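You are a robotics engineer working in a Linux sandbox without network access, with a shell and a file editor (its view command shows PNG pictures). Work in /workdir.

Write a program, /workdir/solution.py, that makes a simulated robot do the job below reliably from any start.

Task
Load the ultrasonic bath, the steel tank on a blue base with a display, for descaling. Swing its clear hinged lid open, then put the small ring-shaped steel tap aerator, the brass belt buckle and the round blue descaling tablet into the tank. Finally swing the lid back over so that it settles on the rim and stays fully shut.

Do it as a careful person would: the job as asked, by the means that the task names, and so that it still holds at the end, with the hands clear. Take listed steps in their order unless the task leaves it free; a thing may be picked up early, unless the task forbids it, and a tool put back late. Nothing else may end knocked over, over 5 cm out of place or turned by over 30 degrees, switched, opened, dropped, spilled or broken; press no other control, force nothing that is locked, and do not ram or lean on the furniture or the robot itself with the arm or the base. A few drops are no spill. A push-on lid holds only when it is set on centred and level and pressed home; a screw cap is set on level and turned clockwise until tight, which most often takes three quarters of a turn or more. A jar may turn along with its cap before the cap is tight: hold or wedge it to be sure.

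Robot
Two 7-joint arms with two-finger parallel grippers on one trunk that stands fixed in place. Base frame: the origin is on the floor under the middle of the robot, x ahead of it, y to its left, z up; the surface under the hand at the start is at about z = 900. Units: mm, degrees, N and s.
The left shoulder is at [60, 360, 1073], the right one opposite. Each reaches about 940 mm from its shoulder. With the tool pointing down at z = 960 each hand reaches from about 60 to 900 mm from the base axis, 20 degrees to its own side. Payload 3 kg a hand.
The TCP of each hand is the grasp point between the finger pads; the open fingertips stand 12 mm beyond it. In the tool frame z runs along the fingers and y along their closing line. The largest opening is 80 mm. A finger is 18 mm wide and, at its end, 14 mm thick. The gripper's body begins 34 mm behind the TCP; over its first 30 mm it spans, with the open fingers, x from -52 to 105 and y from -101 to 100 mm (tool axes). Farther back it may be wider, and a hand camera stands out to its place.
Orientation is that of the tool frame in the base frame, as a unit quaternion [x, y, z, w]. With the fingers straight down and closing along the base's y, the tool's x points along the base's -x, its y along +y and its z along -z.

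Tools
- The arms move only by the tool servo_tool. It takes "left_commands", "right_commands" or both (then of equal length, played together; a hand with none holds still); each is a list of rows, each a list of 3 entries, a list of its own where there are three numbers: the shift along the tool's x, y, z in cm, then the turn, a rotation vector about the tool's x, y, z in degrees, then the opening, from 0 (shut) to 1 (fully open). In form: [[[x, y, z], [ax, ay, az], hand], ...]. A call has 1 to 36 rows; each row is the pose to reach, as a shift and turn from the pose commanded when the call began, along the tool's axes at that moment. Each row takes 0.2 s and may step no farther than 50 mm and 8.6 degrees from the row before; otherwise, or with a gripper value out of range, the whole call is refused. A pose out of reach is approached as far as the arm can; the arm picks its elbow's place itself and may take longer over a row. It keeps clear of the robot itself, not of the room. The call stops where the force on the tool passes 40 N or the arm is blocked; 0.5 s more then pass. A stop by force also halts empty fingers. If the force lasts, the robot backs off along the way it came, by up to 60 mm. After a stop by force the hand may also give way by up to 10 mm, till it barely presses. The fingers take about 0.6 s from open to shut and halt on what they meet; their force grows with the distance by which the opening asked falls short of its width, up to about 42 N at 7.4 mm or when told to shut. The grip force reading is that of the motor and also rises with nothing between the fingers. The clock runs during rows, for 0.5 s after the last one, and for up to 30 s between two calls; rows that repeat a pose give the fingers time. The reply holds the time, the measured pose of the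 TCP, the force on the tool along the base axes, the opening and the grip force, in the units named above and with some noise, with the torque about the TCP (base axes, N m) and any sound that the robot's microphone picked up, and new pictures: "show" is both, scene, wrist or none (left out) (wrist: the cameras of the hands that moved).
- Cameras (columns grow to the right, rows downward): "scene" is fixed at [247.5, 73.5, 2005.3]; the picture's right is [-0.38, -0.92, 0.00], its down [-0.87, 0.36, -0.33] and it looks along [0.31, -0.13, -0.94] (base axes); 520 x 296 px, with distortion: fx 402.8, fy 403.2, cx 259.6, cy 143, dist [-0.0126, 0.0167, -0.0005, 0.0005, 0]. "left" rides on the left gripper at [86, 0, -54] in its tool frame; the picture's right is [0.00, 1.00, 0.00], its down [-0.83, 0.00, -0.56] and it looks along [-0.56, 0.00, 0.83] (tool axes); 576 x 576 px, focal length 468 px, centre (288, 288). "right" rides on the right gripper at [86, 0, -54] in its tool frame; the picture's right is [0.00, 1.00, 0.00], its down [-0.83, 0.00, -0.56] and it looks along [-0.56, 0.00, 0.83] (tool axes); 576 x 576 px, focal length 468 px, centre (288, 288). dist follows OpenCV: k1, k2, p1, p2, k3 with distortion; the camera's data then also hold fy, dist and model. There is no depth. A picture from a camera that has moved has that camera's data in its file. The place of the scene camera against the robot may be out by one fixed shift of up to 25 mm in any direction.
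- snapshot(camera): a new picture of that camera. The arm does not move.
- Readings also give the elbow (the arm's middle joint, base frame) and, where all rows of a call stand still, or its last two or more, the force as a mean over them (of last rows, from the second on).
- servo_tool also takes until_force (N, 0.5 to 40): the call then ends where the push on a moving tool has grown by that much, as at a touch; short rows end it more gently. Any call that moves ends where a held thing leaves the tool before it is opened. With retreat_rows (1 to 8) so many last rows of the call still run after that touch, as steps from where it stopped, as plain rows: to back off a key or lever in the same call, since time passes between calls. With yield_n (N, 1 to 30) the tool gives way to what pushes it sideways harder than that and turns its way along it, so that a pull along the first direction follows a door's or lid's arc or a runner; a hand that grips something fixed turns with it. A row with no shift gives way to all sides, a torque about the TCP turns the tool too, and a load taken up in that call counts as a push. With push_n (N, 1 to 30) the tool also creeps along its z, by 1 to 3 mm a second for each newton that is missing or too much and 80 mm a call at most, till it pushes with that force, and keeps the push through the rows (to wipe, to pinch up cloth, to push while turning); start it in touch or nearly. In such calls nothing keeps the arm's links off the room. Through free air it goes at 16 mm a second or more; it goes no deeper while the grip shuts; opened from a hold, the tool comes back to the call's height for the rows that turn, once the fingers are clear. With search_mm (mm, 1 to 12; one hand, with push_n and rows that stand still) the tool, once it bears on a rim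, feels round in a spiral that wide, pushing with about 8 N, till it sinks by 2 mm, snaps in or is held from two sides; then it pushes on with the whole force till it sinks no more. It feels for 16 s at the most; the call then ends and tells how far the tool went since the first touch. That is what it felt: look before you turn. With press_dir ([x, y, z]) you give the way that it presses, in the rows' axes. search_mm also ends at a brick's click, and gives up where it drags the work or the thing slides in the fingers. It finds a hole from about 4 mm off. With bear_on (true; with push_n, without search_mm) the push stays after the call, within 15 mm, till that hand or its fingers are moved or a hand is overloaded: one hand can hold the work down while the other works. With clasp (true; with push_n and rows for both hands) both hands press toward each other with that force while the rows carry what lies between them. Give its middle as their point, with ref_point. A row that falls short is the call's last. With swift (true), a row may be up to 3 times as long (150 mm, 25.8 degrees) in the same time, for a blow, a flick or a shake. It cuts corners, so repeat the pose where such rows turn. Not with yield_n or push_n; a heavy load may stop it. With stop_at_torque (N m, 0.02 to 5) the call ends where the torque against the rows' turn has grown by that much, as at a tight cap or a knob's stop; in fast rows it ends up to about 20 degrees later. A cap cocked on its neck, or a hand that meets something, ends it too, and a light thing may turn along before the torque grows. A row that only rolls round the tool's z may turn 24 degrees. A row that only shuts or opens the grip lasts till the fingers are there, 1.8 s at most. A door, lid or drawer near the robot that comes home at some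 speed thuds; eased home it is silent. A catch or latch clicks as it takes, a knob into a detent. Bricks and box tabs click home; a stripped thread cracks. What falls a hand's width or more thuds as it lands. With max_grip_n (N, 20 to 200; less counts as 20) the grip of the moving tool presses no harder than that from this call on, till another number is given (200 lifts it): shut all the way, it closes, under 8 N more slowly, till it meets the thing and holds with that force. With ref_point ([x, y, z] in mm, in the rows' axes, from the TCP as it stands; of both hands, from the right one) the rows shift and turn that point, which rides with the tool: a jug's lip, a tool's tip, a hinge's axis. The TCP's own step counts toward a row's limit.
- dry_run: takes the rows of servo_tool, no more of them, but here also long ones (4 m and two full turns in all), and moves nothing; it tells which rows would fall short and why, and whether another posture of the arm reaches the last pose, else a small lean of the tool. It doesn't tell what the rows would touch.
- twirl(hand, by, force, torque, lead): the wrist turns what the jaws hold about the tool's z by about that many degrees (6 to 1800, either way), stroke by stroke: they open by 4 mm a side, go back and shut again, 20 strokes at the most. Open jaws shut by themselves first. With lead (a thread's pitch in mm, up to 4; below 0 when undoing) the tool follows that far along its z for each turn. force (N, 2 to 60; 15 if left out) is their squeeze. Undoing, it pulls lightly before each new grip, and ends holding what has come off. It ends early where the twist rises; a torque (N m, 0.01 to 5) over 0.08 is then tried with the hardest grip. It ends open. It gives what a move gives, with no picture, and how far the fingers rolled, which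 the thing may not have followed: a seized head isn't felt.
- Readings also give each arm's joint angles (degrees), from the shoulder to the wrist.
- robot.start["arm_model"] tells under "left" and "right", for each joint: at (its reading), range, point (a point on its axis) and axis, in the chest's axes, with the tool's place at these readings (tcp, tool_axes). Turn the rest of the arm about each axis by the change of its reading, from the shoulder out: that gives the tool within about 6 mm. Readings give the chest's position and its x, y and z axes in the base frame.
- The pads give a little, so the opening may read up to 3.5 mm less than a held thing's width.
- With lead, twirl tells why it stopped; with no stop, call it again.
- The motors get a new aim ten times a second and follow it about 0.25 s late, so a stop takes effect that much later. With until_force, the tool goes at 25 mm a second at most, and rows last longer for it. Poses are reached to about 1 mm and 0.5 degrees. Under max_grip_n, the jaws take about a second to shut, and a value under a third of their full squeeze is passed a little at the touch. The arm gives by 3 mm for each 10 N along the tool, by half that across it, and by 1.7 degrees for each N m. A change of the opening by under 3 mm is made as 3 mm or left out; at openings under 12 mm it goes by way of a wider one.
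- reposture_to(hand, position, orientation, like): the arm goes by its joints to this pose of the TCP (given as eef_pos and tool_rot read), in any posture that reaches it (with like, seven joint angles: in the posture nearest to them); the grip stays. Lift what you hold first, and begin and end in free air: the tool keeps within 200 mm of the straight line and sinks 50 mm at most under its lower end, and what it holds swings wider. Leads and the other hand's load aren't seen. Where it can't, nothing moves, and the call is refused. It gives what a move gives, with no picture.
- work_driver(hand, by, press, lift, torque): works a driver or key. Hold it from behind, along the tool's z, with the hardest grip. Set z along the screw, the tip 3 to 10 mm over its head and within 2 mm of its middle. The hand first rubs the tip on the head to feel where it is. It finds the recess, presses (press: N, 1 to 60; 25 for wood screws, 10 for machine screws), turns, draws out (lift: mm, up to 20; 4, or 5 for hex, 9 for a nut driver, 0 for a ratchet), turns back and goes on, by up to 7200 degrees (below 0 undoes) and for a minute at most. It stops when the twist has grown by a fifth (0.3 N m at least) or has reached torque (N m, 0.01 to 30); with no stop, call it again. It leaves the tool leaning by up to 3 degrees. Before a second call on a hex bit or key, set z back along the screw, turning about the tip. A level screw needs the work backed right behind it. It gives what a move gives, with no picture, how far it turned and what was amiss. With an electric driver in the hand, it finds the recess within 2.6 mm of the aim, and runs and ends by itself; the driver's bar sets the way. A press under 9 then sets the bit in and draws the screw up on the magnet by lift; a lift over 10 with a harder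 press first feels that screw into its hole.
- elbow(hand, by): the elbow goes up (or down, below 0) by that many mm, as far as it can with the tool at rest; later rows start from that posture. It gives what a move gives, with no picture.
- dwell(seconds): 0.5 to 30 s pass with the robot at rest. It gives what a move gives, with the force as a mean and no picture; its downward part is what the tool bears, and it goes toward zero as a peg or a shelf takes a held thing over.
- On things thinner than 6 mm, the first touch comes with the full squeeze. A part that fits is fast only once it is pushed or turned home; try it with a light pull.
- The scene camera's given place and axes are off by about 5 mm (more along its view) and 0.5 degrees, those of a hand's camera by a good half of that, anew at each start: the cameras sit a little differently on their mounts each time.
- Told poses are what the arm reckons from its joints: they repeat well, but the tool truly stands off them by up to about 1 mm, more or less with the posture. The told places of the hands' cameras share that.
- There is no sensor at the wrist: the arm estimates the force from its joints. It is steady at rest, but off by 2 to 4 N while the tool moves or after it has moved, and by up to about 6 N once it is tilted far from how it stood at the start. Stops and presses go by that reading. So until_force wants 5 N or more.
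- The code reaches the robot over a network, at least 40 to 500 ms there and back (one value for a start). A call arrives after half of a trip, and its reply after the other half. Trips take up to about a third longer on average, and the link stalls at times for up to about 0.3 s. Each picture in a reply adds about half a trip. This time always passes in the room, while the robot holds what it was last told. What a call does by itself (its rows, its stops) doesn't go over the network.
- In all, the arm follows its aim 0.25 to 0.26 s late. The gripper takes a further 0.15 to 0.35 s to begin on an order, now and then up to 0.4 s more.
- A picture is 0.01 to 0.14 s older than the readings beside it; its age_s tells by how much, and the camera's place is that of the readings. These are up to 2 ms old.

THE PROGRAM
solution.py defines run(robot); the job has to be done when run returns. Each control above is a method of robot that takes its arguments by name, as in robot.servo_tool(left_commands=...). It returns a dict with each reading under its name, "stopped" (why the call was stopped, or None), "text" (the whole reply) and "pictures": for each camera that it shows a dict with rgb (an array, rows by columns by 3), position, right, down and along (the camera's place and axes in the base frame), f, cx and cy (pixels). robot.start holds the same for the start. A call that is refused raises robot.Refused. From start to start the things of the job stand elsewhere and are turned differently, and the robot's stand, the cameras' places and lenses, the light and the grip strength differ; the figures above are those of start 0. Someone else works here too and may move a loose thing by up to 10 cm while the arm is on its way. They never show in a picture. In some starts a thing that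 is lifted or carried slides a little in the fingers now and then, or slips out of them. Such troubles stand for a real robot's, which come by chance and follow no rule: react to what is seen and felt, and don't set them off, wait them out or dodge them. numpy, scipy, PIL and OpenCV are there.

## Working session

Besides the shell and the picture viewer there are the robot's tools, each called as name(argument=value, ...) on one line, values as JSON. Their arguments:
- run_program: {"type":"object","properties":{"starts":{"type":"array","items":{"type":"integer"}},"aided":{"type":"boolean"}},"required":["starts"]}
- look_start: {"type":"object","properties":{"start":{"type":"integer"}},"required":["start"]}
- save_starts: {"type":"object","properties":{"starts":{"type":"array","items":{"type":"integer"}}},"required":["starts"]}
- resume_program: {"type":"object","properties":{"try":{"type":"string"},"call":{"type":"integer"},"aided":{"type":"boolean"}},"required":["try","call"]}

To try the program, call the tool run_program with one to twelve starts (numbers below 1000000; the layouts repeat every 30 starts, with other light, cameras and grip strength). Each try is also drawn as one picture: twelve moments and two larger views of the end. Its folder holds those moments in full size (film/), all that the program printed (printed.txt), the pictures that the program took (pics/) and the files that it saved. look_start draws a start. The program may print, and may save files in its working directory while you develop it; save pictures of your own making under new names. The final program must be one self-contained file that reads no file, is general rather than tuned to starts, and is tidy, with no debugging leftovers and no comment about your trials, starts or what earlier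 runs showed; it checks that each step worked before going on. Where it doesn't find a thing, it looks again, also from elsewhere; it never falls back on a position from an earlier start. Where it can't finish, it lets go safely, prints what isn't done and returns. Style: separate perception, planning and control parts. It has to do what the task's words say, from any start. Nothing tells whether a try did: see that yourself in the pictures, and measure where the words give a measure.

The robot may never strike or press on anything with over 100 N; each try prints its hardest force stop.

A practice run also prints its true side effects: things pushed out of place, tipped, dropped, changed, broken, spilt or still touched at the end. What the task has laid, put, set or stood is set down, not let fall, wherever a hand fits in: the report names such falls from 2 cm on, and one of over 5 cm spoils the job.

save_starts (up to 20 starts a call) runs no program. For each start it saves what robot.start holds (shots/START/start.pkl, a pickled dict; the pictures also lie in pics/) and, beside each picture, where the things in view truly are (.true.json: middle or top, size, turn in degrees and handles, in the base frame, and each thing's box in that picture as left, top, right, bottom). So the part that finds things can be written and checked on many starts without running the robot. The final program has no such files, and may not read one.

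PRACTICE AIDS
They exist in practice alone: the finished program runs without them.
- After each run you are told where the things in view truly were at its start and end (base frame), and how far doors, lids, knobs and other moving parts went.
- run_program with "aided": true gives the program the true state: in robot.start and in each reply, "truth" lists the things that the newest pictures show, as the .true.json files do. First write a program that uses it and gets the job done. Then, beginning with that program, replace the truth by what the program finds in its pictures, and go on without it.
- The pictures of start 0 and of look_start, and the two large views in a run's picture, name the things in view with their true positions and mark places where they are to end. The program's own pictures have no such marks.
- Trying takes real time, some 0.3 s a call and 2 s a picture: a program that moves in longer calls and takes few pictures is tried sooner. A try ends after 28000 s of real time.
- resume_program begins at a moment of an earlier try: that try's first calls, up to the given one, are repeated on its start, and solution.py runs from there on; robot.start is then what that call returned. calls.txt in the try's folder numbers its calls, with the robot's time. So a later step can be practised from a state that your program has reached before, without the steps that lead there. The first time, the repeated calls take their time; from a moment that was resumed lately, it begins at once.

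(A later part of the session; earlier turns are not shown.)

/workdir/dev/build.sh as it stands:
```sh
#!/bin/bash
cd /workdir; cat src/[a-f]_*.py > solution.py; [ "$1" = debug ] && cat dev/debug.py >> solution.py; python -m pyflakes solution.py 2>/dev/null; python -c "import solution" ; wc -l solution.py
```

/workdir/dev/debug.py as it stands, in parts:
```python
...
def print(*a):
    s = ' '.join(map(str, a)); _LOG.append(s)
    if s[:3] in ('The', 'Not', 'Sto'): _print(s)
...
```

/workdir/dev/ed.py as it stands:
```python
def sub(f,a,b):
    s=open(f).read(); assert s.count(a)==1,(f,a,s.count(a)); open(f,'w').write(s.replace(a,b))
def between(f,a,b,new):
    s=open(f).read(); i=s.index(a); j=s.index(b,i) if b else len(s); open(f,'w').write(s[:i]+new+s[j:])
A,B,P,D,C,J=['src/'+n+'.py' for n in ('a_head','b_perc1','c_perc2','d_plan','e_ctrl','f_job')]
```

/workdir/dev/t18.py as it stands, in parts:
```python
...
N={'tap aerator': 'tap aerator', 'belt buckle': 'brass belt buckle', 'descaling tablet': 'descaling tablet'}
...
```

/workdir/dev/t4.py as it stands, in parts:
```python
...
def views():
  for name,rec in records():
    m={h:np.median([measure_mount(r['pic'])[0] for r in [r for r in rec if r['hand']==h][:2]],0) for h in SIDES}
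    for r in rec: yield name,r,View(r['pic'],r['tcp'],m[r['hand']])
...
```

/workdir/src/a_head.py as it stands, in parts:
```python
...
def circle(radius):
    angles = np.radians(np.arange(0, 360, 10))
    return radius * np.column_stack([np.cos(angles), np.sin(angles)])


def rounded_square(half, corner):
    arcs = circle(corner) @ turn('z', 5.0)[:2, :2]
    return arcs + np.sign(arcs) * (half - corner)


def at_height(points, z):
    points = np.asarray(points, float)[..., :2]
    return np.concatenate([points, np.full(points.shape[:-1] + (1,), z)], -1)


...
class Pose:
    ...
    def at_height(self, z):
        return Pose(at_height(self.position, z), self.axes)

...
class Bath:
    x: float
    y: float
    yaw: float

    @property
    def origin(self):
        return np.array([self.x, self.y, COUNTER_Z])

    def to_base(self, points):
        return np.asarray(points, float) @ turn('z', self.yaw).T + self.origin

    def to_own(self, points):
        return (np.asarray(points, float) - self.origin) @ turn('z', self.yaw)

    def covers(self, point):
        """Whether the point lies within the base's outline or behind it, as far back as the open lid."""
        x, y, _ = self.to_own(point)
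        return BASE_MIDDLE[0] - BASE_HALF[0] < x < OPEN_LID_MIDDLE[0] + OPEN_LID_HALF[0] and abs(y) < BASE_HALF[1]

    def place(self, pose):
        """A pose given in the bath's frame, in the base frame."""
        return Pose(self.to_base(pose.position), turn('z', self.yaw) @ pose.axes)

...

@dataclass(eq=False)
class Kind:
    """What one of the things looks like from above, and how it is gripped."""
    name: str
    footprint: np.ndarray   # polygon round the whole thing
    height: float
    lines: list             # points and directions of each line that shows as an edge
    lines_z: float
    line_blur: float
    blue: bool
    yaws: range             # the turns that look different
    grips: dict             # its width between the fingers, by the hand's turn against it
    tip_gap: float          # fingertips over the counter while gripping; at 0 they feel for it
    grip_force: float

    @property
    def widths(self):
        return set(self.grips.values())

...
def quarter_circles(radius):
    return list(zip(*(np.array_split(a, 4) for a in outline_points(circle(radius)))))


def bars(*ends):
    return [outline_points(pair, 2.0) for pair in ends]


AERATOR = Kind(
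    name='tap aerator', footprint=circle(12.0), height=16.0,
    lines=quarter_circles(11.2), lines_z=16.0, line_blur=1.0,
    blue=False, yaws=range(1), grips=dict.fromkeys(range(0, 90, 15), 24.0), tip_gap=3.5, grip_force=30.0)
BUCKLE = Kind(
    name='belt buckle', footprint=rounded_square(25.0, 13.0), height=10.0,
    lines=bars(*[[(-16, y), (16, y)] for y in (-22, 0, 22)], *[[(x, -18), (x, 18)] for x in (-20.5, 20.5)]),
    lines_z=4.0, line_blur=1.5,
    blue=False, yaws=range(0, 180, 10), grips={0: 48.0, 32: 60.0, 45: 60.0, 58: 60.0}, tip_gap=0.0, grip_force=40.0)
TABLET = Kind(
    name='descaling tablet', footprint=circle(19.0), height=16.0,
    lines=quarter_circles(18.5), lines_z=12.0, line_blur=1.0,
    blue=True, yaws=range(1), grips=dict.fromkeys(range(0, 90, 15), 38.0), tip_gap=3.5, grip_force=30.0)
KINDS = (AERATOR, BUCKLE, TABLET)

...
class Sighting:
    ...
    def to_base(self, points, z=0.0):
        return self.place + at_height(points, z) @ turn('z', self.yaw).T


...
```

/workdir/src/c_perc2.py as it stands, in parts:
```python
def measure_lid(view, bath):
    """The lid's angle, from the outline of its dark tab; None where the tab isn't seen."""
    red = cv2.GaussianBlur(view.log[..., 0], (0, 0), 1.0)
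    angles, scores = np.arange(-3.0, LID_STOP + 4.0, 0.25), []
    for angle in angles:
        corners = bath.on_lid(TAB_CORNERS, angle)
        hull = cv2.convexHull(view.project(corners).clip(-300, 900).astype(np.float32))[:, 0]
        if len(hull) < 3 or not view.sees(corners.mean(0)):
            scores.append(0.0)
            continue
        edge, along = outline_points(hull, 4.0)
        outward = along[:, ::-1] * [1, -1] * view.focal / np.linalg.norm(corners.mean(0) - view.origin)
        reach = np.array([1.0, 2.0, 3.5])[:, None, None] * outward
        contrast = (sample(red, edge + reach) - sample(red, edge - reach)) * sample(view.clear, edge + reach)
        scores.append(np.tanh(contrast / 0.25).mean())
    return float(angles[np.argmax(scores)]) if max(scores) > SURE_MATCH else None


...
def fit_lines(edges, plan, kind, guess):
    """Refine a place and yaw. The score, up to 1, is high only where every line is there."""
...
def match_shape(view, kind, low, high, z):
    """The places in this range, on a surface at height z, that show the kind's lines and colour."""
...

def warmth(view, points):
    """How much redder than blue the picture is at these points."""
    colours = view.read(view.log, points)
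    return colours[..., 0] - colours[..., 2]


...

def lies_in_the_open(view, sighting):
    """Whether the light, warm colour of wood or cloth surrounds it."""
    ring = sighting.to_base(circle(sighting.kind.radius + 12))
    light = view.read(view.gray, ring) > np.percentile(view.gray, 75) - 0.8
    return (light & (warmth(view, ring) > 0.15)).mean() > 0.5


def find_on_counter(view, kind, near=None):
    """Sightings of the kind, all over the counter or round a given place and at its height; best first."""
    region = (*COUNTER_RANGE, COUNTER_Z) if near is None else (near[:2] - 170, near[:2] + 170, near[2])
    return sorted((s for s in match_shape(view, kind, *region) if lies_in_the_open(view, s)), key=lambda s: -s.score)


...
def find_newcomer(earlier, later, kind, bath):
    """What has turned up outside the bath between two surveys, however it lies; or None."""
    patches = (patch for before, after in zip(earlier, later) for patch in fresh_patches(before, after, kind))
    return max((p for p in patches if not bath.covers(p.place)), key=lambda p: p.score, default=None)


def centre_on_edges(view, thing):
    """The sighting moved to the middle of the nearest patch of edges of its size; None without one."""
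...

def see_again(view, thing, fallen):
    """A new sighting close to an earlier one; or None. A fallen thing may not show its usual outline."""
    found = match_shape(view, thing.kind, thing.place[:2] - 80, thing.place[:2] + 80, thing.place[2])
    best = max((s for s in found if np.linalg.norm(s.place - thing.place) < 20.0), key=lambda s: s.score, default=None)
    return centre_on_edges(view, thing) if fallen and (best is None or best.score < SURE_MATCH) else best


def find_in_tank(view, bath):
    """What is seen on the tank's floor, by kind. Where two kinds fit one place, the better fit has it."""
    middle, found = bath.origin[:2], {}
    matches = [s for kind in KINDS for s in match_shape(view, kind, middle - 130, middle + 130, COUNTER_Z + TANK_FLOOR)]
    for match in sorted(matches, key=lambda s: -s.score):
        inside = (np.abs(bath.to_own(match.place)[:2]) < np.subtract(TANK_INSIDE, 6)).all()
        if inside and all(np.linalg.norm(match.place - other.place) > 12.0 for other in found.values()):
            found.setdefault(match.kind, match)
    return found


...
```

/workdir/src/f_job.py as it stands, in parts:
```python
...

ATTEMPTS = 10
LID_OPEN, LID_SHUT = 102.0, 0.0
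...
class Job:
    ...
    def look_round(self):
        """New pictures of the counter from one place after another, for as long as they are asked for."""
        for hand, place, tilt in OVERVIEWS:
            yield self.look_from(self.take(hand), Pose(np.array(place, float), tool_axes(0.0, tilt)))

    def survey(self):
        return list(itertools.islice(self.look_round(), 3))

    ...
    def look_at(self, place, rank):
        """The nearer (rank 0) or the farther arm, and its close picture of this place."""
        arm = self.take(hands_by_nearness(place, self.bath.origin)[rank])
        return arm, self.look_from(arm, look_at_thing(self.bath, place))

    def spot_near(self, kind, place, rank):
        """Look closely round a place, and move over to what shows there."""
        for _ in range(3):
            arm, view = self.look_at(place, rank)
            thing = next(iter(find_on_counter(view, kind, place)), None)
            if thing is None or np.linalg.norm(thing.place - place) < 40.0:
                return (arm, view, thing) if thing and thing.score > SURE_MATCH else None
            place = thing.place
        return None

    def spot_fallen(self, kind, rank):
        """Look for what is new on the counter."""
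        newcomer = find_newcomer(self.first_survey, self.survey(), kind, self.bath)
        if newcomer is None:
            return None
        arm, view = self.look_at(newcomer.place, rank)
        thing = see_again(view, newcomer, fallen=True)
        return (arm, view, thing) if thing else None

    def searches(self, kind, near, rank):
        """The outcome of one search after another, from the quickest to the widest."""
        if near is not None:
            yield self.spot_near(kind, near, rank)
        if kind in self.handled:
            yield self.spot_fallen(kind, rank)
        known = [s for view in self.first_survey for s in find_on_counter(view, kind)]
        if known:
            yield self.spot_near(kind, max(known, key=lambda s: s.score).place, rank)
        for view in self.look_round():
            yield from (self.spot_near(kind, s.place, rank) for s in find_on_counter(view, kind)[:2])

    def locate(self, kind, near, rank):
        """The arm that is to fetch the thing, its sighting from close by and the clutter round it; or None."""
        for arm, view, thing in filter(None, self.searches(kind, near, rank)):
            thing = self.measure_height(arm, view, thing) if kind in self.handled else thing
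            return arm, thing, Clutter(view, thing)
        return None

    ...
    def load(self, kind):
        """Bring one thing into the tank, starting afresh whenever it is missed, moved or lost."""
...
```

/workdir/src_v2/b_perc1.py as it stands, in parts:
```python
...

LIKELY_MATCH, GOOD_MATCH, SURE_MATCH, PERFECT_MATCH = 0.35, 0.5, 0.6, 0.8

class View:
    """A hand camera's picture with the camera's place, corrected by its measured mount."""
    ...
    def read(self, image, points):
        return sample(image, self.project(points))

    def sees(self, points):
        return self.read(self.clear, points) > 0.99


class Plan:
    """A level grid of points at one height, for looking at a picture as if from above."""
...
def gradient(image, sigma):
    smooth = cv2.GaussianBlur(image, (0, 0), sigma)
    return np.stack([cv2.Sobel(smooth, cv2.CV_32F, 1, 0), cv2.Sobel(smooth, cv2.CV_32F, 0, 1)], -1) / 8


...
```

View /workdir/view/m.jpg

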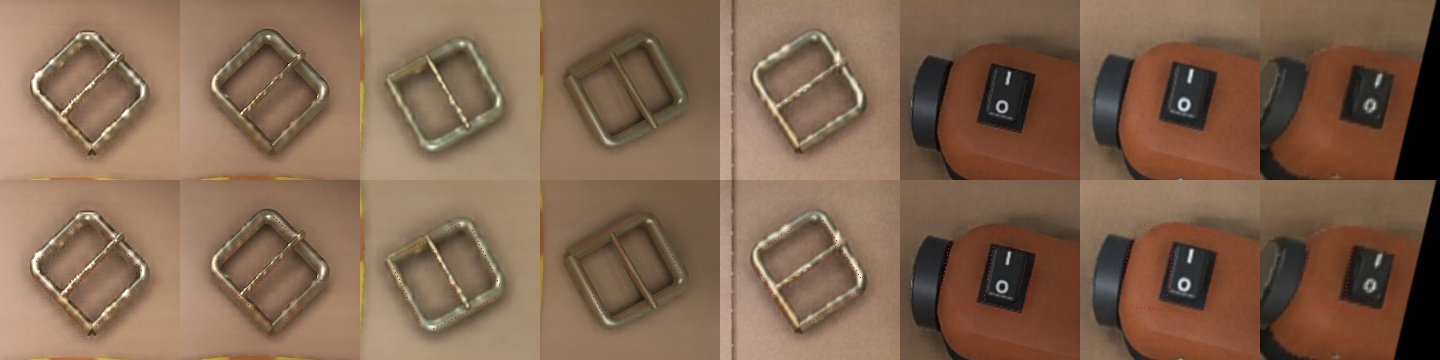

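```bash
cd /workdir && cat > dev/t23.py <<'EOF'
import sys; sys.path.insert(0,'dev')
from t18 import *
import dataclasses
C=[]
for d in sorted(glob.glob('runs/01[2479]_*')+glob.glob('runs/020_*')):
    n=0
    for i,v in enumerate(pickle.load(open(d+'/views.pkl','rb'))):
        t=v['truth'].get('brass belt buckle')
        if not t or t['centre'][2]>906 or not re.search('locate<load|pick|_loc',v['tag']+'') and d[5:8]!='020' or '012_start33' in d and i>20: continue
        w=View(v['pic'],v['tcp'],v['mount']); c=np.array(t['centre'])
        if w.sees(c+at_height(circle(38),0)).all() and n<(6 if d[5:8]!='020' else 25): C.append((d[5:]+':'+str(i),w,c,t['yaw'],v['tcp'][2])); n+=1
print(len(C))
def field(view, plan, blur, pre):
    colours = view.read(view.log, plan.points); gray = colours.mean(-1)
    slopes = [gradient(c, pre) for c in [gray] + [2.0 * (colours[..., k] - gray) for k in range(3)]]
    doubled = sum(np.dstack([s[..., 1] ** 2 - s[..., 0] ** 2, 2 * s[..., 0] * s[..., 1]]) for s in slopes)
    energy = sum((s ** 2).sum(-1) for s in slopes)
    doubled, energy = (cv2.GaussianBlur(a, (0, 0), blur) for a in (doubled, energy))
    return doubled / (energy + (0.025*.8/pre) ** 2)[..., None]
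for pre,blur in ((.8,1.5),(1.2,1.5),(1.6,1.5),(1.6,2.0),(2.0,2.0)):
    R=[]
    for n,w,c,yaw,z in C:
        plan=Plan(c[:2]-50,c[:2]+50,904,1.0); e=field(w,plan,blur,pre)
        (x,y,a),s=max((fit_lines(e,plan,BUCKLE,(c[0],c[1],yaw+q)) for q in (0,90)),key=lambda r:r[1])
        R.append((s,math.dist((x,y),c[:2]),abs((a-yaw+45)%90-45),z))
    R=np.array(R); near=R[:,3]<1150
    print(pre,blur,'near',near.sum(),(100*np.percentile(R[near,0],[0,5,50])).round(),'far',(100*np.percentile(R[~near,0],[0,5,50])).round(),'err',np.percentile(R[near,1],[50,100]),'yaw',np.percentile(R[near,2],[50,100]))
W=[]
for n,w,c,yaw,z in C:
    s=[q for q in match_shape(w,BUCKLE,c[:2]-60,c[:2]+60,900.) if np.linalg.norm(q.place[:2]-c[:2])<10]
    if not s: print('none',n); continue
    pts=[s[0].to_base(circle(4.0)*(2.5,1)+(0,y)) for y in (-11,11)]
    W.append([(min(np.median(w.read(w.gray,p))-np.percentile(w.gray,75) for p in pts)),min(np.median(warmth(w,p)) for p in pts)])
print((100*np.percentile(W,[0,2,5,50],axis=0)).round())
for r,i,c in (('014_start39',39,(586,-543)),('019_start64',34,(585,-493)),('017_start46',0,(636,-515))):
    v=pickle.load(open(f'runs/{r}/views.pkl','rb'))[i]; w=View(v['pic'],v['tcp'],v['mount']); c=np.array(c,float)
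    s=max(match_shape(w,BUCKLE,c-60,c+60,900.),key=lambda s:s.score); pts=[s.to_base(circle(4.0)*(2.5,1)+(0,y)) for y in (-11,11)]
    print([(round(np.median(w.read(w.gray,p))-np.percentile(w.gray,75),2),round(np.median(warmth(w,p)),2)) for p in pts])
EOF
time python dev/t23.py 2>&1 | sed 's/np.float32//g'
```

```text
213
0.8 1.5 near 129 [41. 61. 78.] far [41. 65. 76.] err [2.  5.3] yaw [1. 8.]
1.2 1.5 near 129 [23. 59. 75.] far [43. 54. 73.] err [1.8 5. ] yaw [1. 8.]
1.6 1.5 near 129 [23. 52. 71.] far [41. 48. 67.] err [2.1 4.3] yaw [ 1. 10.]
1.6 2.0 near 129 [33. 49. 68.] far [38. 47. 64.] err [2.1 7.4] yaw [ 1. 13.]
2.0 2.0 near 129 [19. 44. 61.] far [34. 40. 56.] err [2.2 5.9] yaw [ 2. 13.]
none 020_start95:11
none 020_start95:12
none 020_start95:13
none 020_start95:14
none 020_start95:15
[[-54.  11.]
 [-44.  20.]
 [-38.  26.]
 [-21.  40.]]
[((-0.35), (0.92)), ((-0.98), (-0.04))]
[((-0.27), (0.88)), ((-0.88), (-0.07))]
[((-0.68), (1.0)), ((-1.24), (0.04))]
real	0m37.480s
user	0m31.045s
sys	0m3.247s
```

```bash
cd /workdir && cat > dev/e13.py <<'EOF'
import sys; sys.path.insert(0,'dev')
from ed import *
between(A,'@dataclass(eq=False)\nclass Kind','    @property\n    def widths','''@dataclass(eq=False)
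class Kind:
    """What one of the things looks like from above, and how it is gripped."""
    name: str
    footprint: np.ndarray   # polygon round the whole thing
    height: float
    lines: list             # points and directions of each line that shows as an edge
    lines_z: float
    line_blur: float
    sure_match: float       # a fit of its lines that needs no second opinion
    grips: dict             # its width between the fingers, by the hand's turn against it
    tip_gap: float = 3.5    # fingertips over the counter while gripping; at 0 they feel for it
    grip_force: float = 30.0
    yaws: range = range(1)  # the turns that look different
    windows: tuple = ()     # places where the ground shows through it
    blue: bool = False

''')
between(A,'AERATOR = Kind(','KINDS = ','''AERATOR = Kind(
    name='tap aerator', footprint=circle(12.0), height=16.0,
    lines=quarter_circles(11.2), lines_z=16.0, line_blur=1.0, sure_match=0.68,
    grips=dict.fromkeys(range(0, 90, 15), 24.0))
BUCKLE = Kind(
    name='belt buckle', footprint=rounded_square(25.0, 13.0), height=10.0,
    lines=bars(*[[(-16, y), (16, y)] for y in (-22, 0, 22)], *[[(x, -18), (x, 18)] for x in (-20.5, 20.5)]),
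    lines_z=4.0, line_blur=1.5, sure_match=0.6, yaws=range(0, 180, 10), windows=((0, -11), (0, 11)),
    grips={0: 48.0, 32: 60.0, 45: 60.0, 58: 60.0}, tip_gap=0.0, grip_force=40.0)
TABLET = Kind(
    name='descaling tablet', footprint=circle(19.0), height=16.0,
    lines=quarter_circles(18.5), lines_z=12.0, line_blur=1.0, sure_match=0.68, blue=True,
    grips=dict.fromkeys(range(0, 90, 15), 38.0))
''')
sub(B,'LIKELY_MATCH, GOOD_MATCH, SURE_MATCH, PERFECT_MATCH = 0.35, 0.5, 0.6, 0.8','LIKELY_MATCH, GOOD_MATCH, PERFECT_MATCH, TAB_MATCH = 0.35, 0.5, 0.8, 0.6')
sub(P,'if max(scores) > SURE_MATCH else None','if max(scores) > TAB_MATCH else None')
between(P,'def lies_in_the_open','def find_on_counter','''def lies_in_the_open(view, sighting):
    """Whether the light, warm colour of wood or cloth surrounds it, and no window shows anything dark and cold."""
    def light_and_warm(outline):
        points = sighting.to_base(outline)
        return view.read(view.gray, points) > np.percentile(view.gray, 75) - 0.8, warmth(view, points) > 0.15

    around = np.logical_and(*light_and_warm(circle(sighting.kind.radius + 12)))
    windows = [np.logical_or(*light_and_warm(circle(5.0) + middle)) for middle in sighting.kind.windows]
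    return all(part.mean() > 0.5 for part in [around, *windows])


''')
between(P,'def see_again','def find_in_tank','''def see_again(view, thing, fallen):
    """A new sighting close to an earlier one; or None. A fallen thing may not show its usual outline."""
    kind = thing.kind
    found = match_shape(view, kind, thing.place[:2] - 90, thing.place[:2] + 90, thing.place[2])
    best = best_of(s for s in found if np.linalg.norm(s.place - thing.place) < kind.radius + 10.0)
    return centre_on_edges(view, thing) if fallen and (best is None or best.score < kind.sure_match) else best


''')
sub(P,'return max((p for p in patches if not bath.covers(p.place)), key=lambda p: p.score, default=None)','return best_of(patch for patch in patches if not bath.covers(patch.place))')
sub(P,'def warmth(','''def best_of(sightings):
    return max(sightings, key=lambda s: s.score, default=None)


def warmth(''')
between(J,'    def spot_near','    def locate(self','''    def spot_near(self, kind, place, rank):
        """Look closely round a place, and move over to what shows there."""
        for _ in range(3):
            arm, view = self.look_at(place, rank)
            thing = best_of(find_on_counter(view, kind, place))
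            if thing is None or np.linalg.norm(thing.place - place) < 40.0:
                return (arm, view, thing) if thing and thing.score > kind.sure_match else None
            place = thing.place
        return None

    def spot_again(self, rough, rank, fallen):
        """Confirm from close by what a survey has shown."""
        arm, view = self.look_at(rough.place, rank)
        thing = see_again(view, rough, fallen)
        return (arm, view, thing) if thing else None

    def searches(self, kind, near, rank):
        """The outcome of one search after another, from the quickest to the widest."""
        if near is not None:
            yield self.spot_near(kind, near, rank)
        if kind in self.handled:
            newcomer = find_newcomer(self.first_survey, self.survey(), kind, self.bath)
            if newcomer:
                yield self.spot_again(newcomer, rank, fallen=True)
        first_seen = best_of(s for view in self.first_survey for s in find_on_counter(view, kind))
        if first_seen:
            yield self.spot_near(kind, first_seen.place, rank) or self.spot_again(first_seen, rank, fallen=False)
        for view in self.look_round():
            yield from (self.spot_near(kind, s.place, rank) for s in find_on_counter(view, kind)[:2])

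''')
sub(J,'ATTEMPTS = 10','ATTEMPTS = 12')
EOF
python dev/e13.py && dev/build.sh && cat > dev/t24.py <<'EOF'
import sys; sys.path.insert(0,'dev')
from t18 import *
from multiprocessing import Pool
def f(d):
    out=[]
    V=pickle.load(open(d+'/views.pkl','rb')); first={}
    for v in V[::-1]: first.update(v['truth'])
    idx=[i for i,v in enumerate(V) if 'look_round' in v['tag']]
    for i in idx[:2]+idx[5:11:2]:
        v=V[i]; w=View(v['pic'],v['tcp'],v['mount'])
        for k in KINDS:
            t=v['truth'].get(N[k.name]) or first[N[k.name]]
            for s in find_on_counter(w,k):
                out.append((k.name,bool(np.linalg.norm(s.place[:2]-t['centre'][:2])<35),round(s.score,2),d[5:],i,str(s.place[:2].round())))
    return out
if __name__=='__main__':
    R=sum(Pool(2).map(f,sorted(glob.glob('runs/01[479]_*'))),[])
    for k in KINDS:
        print(k.name,'true',sorted(r[2] for r in R if r[0]==k.name and r[1])[:12])
        for r in sorted([r for r in R if r[0]==k.name and not r[1]],key=lambda r:-r[2])[:5]: print('   false',r[2:])
EOF
time python dev/t24.py
```

```text
1241 solution.py
tap aerator true [0.73, 0.75, 0.8, 0.82, 0.83, 0.84, 0.84, 0.86, 0.86, 0.87, 0.88, 0.89]
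   false (0.6, '019_start79', 0, '[ 628. -520.]')
   false (0.54, '017_start46', 0, '[ 628. -518.]')
   false (0.53, '019_start60', 0, '[ 625. -520.]')
belt buckle true [0.59, 0.61, 0.62, 0.62, 0.62, 0.63, 0.65, 0.65, 0.66, 0.67, 0.68, 0.69]
   false (0.56, '017_start40', 5, '[ 583. -446.]')
   false (0.55, '014_start42', 0, '[ 630. -442.]')
   false (0.55, '014_start42', 5, '[ 630. -443.]')
   false (0.54, '017_start40', 0, '[ 583. -446.]')
   false (0.54, '019_start70', 5, '[ 580. -444.]')
descaling tablet true [0.6, 0.6, 0.72, 0.77, 0.92, 0.93, 0.93, 0.94, 0.94, 0.94, 0.94, 0.95]
   false (0.58, '017_start38', 0, '[ 533. -392.]')
   false (0.56, '014_start38', 0, '[ 534. -392.]')
   false (0.54, '019_start61', 0, '[ 583. -338.]')
real	1m30.181s
user	2m36.261s
sys	0m5.609s
```

```bash
cd /workdir && ls && wc -l src/*.py solution.py && cat dev/build.sh && cat src/f_job.py
```

```text
dev
pics
runs
shots
solution.py
src
src_v1
src_v2
start0
view
   202 src/a_head.py
   173 src/b_perc1.py
   198 src/c_perc2.py
   208 src/d_plan.py
   110 src/e_ctrl.py
   350 src/f_job.py
  1241 solution.py
  2482 total
#!/bin/bash
cd /workdir; cat src/[a-f]_*.py > solution.py; [ "$1" = debug ] && cat dev/debug.py >> solution.py; python -m pyflakes solution.py 2>/dev/null; python -c "import solution" ; wc -l solution.py


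# ======================================================================================
# The job
# ======================================================================================

ATTEMPTS = 12
LID_OPEN, LID_SHUT = 102.0, 0.0
LID_GRIP_N, LIGHT_TOUCH_N, BUMP_N = 20.0, 6.0, 9.0


class Failure(Exception):
    """The job can't go on."""


class Slipped(Exception):
    """The carried thing has left the fingers."""


class Job:
    def __init__(self, robot):
        self.arms = {hand: Arm(robot, hand) for hand in SIDES}
        self.bath = None
        self.first_survey = []  # pictures of the counter before anything was picked up
        self.contents = {}      # what has been seen in the tank, by kind
        self.handled = set()    # the kinds that the fingers have been at, and that may have fallen
        self.blocked = []       # poses that met something on the way down

    # ---- Getting about

    def take(self, hand):
        """The arm to work with, once the other one is out of its way."""
        for other in self.arms.values():
            if other.hand != hand:
                other.park()
        return self.arms[hand]

    def look_from(self, arm, pose):
        pose = leaned_into_reach(arm.hand, pose)
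        if not alike(pose, arm.pose, 5.0):
            arm.move(pose)
        return arm.look()

    def way_out(self, arm):
        """The path straight up, back from the open lid, and round to pointing down."""
        above = arm.pose.at_height(max(ENTRY_Z, arm.pose.position[2]))
        clear = short_of_lid(self.bath, above)
        return [above, clear, leaned_into_reach(arm.hand, Pose(clear.position, TOOL_DOWN))]

    def look_round(self):
        """New pictures of the counter from one place after another, for as long as they are asked for."""
        for hand, place, tilt in OVERVIEWS:
            yield self.look_from(self.take(hand), Pose(np.array(place, float), tool_axes(0.0, tilt)))

    def survey(self):
        return list(itertools.islice(self.look_round(), 3))

    # ---- The bath and its lid

    def locate_bath(self):
        for view in self.look_round():
            self.bath = find_bath(view)
            if self.bath and any(self.bath_views(self.take(plan_lid(self.bath)[0]))):
                return
        raise Failure('the bath was not found')

    def bath_views(self, arm):
        """Pictures that show the bath, close ones first. Each brings its place up to date."""
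        for pose in looks_at_bath(self.bath):
            view = self.look_from(arm, pose)
            bath = find_bath(view, self.bath)
            if bath:
                self.bath = bath
                yield view

    def swing_lid(self, target):
        def arrived(angle):
            return angle is not None and (angle < 1.5 if target == LID_SHUT else angle > target - 8.0)

        for _ in range(ATTEMPTS):
            arm = self.take(plan_lid(self.bath)[0])
            angles = (measure_lid(view, self.bath) for view in self.bath_views(arm))
            rough = next((angle for angle in angles if angle is not None), None)
            if rough is None:
                self.locate_bath()
                continue
            tilt = plan_lid(self.bath)[1]
            angle = self.face_tab(arm, rough, tilt)
            if angle is not None and not arrived(angle):
                angle = self.face_tab(arm, self.move_tab(arm, angle, target, tilt), tilt)
            arm.move(leaned_into_reach(arm.hand, looks_at_bath(self.bath)[0]))
            if arrived(angle):
                return True
        return False

    def face_tab(self, arm, angle, tilt):
        """Stand off from where the tab is at this angle, and measure the angle from there."""
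        arm.move(tab_pose(self.bath, angle, tilt).backed(90.0), step=25.0)
        return measure_lid(arm.look(), self.bath)

    def move_tab(self, arm, start, target, tilt):
        """Pinch the tab, lead it along its arc and let go. Returns the angle that the hand got to."""
        start = float(np.clip(start, LID_SHUT, LID_STOP))
        pinch = tab_pose(self.bath, start, tilt)
        if arm.move(pinch.backed(30.0), step=20.0) and arm.move(pinch, step=5.0, touch=BUMP_N):
            arm.grip(LID_GRIP_N)
        if arm.holds([TAB_WIDTH]):
            opened = target != LID_SHUT and arm.move(*tab_arc(self.bath, start, target, tilt, 3.2))
            if not opened and arm.holds([TAB_WIDTH]):
                self.ease_lid_down(arm, tilt)
        arm.set_fingers(FULL_OPENING)
        return float(np.clip(self.bath.lid_angle(arm.pose.position), LID_SHUT, LID_STOP))

    def ease_lid_down(self, arm, tilt):
        """Lower the held lid, slowly at the last, until two touches in one place show the rim has it.

        The tab shifts a little between the pads as it pivots, so the rim is felt for."""
        def angle():
            return self.bath.lid_angle(arm.pose.position)

        if not arm.move(*tab_arc(self.bath, angle(), min(angle(), 9.0), tilt, 3.2)):
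            return
        last_touch = math.inf
        for _ in range(5):
            arm.move(*tab_arc(self.bath, angle(), LID_SHUT - 4.0, tilt, 0.4), touch=LIGHT_TOUCH_N)
            if angle() < LID_SHUT - 3.0 or last_touch - angle() < 0.3:
                return
            last_touch = angle()

    # ---- The things

    def look_at(self, place, rank):
        """The nearer (rank 0) or the farther arm, and its close picture of this place."""
        arm = self.take(hands_by_nearness(place, self.bath.origin)[rank])
        return arm, self.look_from(arm, look_at_thing(self.bath, place))

    def spot_near(self, kind, place, rank):
        """Look closely round a place, and move over to what shows there."""
        for _ in range(3):
            arm, view = self.look_at(place, rank)
            thing = best_of(find_on_counter(view, kind, place))
            if thing is None or np.linalg.norm(thing.place - place) < 40.0:
                return (arm, view, thing) if thing and thing.score > kind.sure_match else None
            place = thing.place
        return None

    def spot_again(self, rough, rank, fallen):
        """Confirm from close by what a survey has shown."""
        arm, view = self.look_at(rough.place, rank)
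        thing = see_again(view, rough, fallen)
        return (arm, view, thing) if thing else None

    def searches(self, kind, near, rank):
        """The outcome of one search after another, from the quickest to the widest."""
        if near is not None:
            yield self.spot_near(kind, near, rank)
        if kind in self.handled:
            newcomer = find_newcomer(self.first_survey, self.survey(), kind, self.bath)
            if newcomer:
                yield self.spot_again(newcomer, rank, fallen=True)
        first_seen = best_of(s for view in self.first_survey for s in find_on_counter(view, kind))
        if first_seen:
            yield self.spot_near(kind, first_seen.place, rank) or self.spot_again(first_seen, rank, fallen=False)
        for view in self.look_round():
            yield from (self.spot_near(kind, s.place, rank) for s in find_on_counter(view, kind)[:2])

    def locate(self, kind, near, rank):
        """The arm that is to fetch the thing, its sighting from close by and the clutter round it; or None."""
        for arm, view, thing in filter(None, self.searches(kind, near, rank)):
            thing = self.measure_height(arm, view, thing) if kind in self.handled else thing
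            return arm, thing, Clutter(view, thing)
        return None

    def measure_height(self, arm, view, thing):
        """A second look, from beside the first, shows whether the thing lies on top of another."""
        beside = Pose(arm.pose.position + (0.0, -math.copysign(120.0, thing.place[1]), 0.0), arm.pose.axes)
        other = self.look_from(arm, beside)
        again = see_again(other, thing, fallen=True)
        return triangulate(view, thing, other, again) if again else thing

    def untried(self, pose):
        return not any(alike(pose, other, 35.0) for other in self.blocked)

    def hemmed_in(self, thing):
        return sum(math.dist(pose.position[:2], thing.place[:2]) < 15.0 for pose in self.blocked) >= 2

    def plan_transfer(self, arm, thing, grasps):
        """One of the grasps and a deposit that the arm can reach; or None."""
        grasp = next((g for g in grasps[:15] if arm.can_follow(g.pose.at_height(TRAVEL_Z), g.pose)), None)
        if grasp is None:
            return None
        deposits = plan_deposits(arm.hand, thing, grasp, self.bath, list(self.contents.values()))
        for deposit in [d for d in deposits if self.untried(self.bath.place(d))][:60:3]:
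            if arm.can_follow(*way_in(self.bath, deposit), self.bath.place(deposit)):
                return grasp, deposit
        return None

    def hover_over(self, arm, pose):
        above = pose.at_height(TRAVEL_Z)
        return arm.move(short_of_lid(self.bath, above)) and arm.move(above, pose.at_height(HOVER_Z), touch=BUMP_N)

    def drag_clear(self, arm, thing, clutter):
        """Draw the thing out of a spot where the fingers don't fit round it. False if this arm can't."""
        strokes = plan_drags(arm.hand, thing, self.bath, clutter)[:10]
        start, end = next((s for s in strokes if arm.can_follow(s[0].at_height(TRAVEL_Z), *s)), (None, None))
        if start is None:
            return False
        arm.opening = 0.0
        if self.hover_over(arm, start) and arm.move(start.backed(10.0), touch=LIGHT_TOUCH_N):
            arm.move(start.backed(-5.0), step=2.0, touch=LIGHT_TOUCH_N)
            arm.stroke(end.position - start.position, LIGHT_TOUCH_N)
        self.withdraw(arm)
        return True

    def pick(self, arm, thing, grasp):
        """Go down onto the thing and grip it. True if it is held."""
        kind = thing.kind
        arm.opening = grasp.width + GRIP_PLAY
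        if not self.hover_over(arm, grasp.pose):
            self.blocked.append(grasp.pose)
            return False
        again = see_again(arm.look(), thing, fallen=kind in self.handled)
        if again is None or not still_there(thing, again):
            return False
        pose = Pose(grasp.pose.position + again.place - thing.place, grasp.pose.axes)
        grip_z = pose.position[2]
        self.handled.add(kind)
        if arm.move(pose.at_height(HOVER_Z - 10.0), pose.at_height(grip_z + 8.0), touch=LIGHT_TOUCH_N):
            arm.move(pose.at_height(grip_z if kind.tip_gap else grip_z - 5.0), step=2.0, touch=LIGHT_TOUCH_N)
        if arm.pose.position[2] > grip_z + 4.5:
            self.blocked.append(grasp.pose)
            return False
        arm.grip(kind.grip_force)
        if not arm.holds(kind.widths):
            arm.set_fingers(grasp.width + GRIP_PLAY)
        return arm.holds(kind.widths)

    def carry(self, arm, kind, *path, **options):
        arrived = arm.move(*path, **options)
        if not arrived:
            arm.grip(kind.grip_force)
        if not arm.holds(kind.widths):
            raise Slipped
        return arrived

    def put_in_tank(self, arm, kind, deposit):
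        """Lower the held thing into the tank and let go of it there. False if the way was barred."""
        look = leaned_into_reach(arm.hand, looks_at_bath(self.bath)[0])
        self.carry(arm, kind, *self.way_out(arm)[:2], look, step=30.0)
        if not any(self.bath_views(arm)):
            return False
        pose = self.bath.place(deposit)
        before_wall, *descent = way_in(self.bath, deposit)
        if self.carry(arm, kind, before_wall, step=25.0) and self.carry(arm, kind, *descent, step=11.0):
            self.carry(arm, kind, pose.at_height(pose.position[2] - 2.0), step=3.0, touch=LIGHT_TOUCH_N)
        if arm.pose.position[2] > pose.position[2] + 15.0:
            self.blocked.append(pose)
            return False
        arm.set_fingers(arm.width + RELEASE_PLAY + 1.5)
        arm.move(arm.pose.at_height(ENTRY_Z), step=10.0)
        return True

    def put_back(self, arm, kind, grasp):
        above = grasp.pose.at_height(TRAVEL_Z)
        self.carry(arm, kind, *self.way_out(arm), short_of_lid(self.bath, above), above, above.at_height(HOVER_Z))
        self.carry(arm, kind, grasp.pose.backed(-3.0), step=4.0, touch=LIGHT_TOUCH_N)
        arm.set_fingers(grasp.width + GRIP_PLAY)

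    def withdraw(self, arm):
        above, *rest = self.way_out(arm)
        arm.move(above, step=25.0)
        arm.opening = FULL_OPENING
        arm.move(*rest)

    def seen_in_tank(self, arm, kind):
        """Look into the tank from one side, then from the other, and note where things lie."""
        for side in (SIDES[arm.hand], -SIDES[arm.hand]):
            view = self.look_from(arm, look_into_tank(self.bath, side))
            self.withdraw(arm)
            seen = find_in_tank(view, self.bath)
            self.contents.update({other: seen[other] for other in seen if other is kind or other in self.contents})
            if kind in self.contents:
                return True
        return False

    def load(self, kind):
        """Bring one thing into the tank, starting afresh whenever it is missed, moved or lost."""
        near, rank, let_go_inside = None, 0, False
        for _ in range(ATTEMPTS):
            found = self.locate(kind, near, rank)
            if found is None:
                return let_go_inside or self.seen_in_tank(self.take(plan_lid(self.bath)[0]), kind)
            let_go_inside = False
            arm, thing, clutter = found
            near = thing.place
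            grasps = [g for g in plan_grasps(arm.hand, thing, self.bath, clutter) if self.untried(g.pose)]
            if (not grasps or self.hemmed_in(thing)) and self.drag_clear(arm, thing, clutter):
                continue
            transfer = self.plan_transfer(arm, thing, grasps)
            if transfer is None:
                rank = 1 - rank
                continue
            grasp, deposit = transfer
            picked = self.pick(arm, thing, grasp)
            try:
                let_go_inside = picked and self.put_in_tank(arm, kind, deposit)
                if picked and not let_go_inside:
                    self.put_back(arm, kind, grasp)
            except Slipped:
                print(f'The {kind.name} slipped out of the fingers.')
                near = at_height(arm.pose.position, COUNTER_Z)
            by_the_tank = np.linalg.norm(self.bath.to_own(arm.pose.position)[:2]) < 130.0
            self.withdraw(arm)
            if picked and by_the_tank and self.seen_in_tank(arm, kind):
                return True
        return False

    # ---- The whole

    def work(self, undone):
        """Do the steps in their order, striking each from the list once it has been seen to be done."""
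        self.locate_bath()
        if not self.swing_lid(LID_OPEN):
            raise Failure('the lid would not open')
        undone.remove('open the lid')
        self.first_survey = self.survey()
        for kind in KINDS:
            if self.load(kind):
                undone.remove(f'put in the {kind.name}')
        if self.swing_lid(LID_SHUT):
            undone.remove('shut the lid')

    def stand_clear(self):
        for arm in self.arms.values():
            if arm.opening < FULL_OPENING:
                arm.set_fingers(min(FULL_OPENING, arm.width + RELEASE_PLAY))
                self.withdraw(arm)
            arm.park()


def run(robot):
    undone = ['open the lid', *(f'put in the {kind.name}' for kind in KINDS), 'shut the lid']
    job = Job(robot)
    try:
        job.work(undone)
    except (Failure, robot.Refused) as reason:
        print(f'Stopped: {reason}.')
    with contextlib.suppress(robot.Refused):
        job.stand_clear()
    print(f'Not done, or not seen to be: {", ".join(undone)}.' if undone else 'The bath is loaded and its lid is shut.')
```

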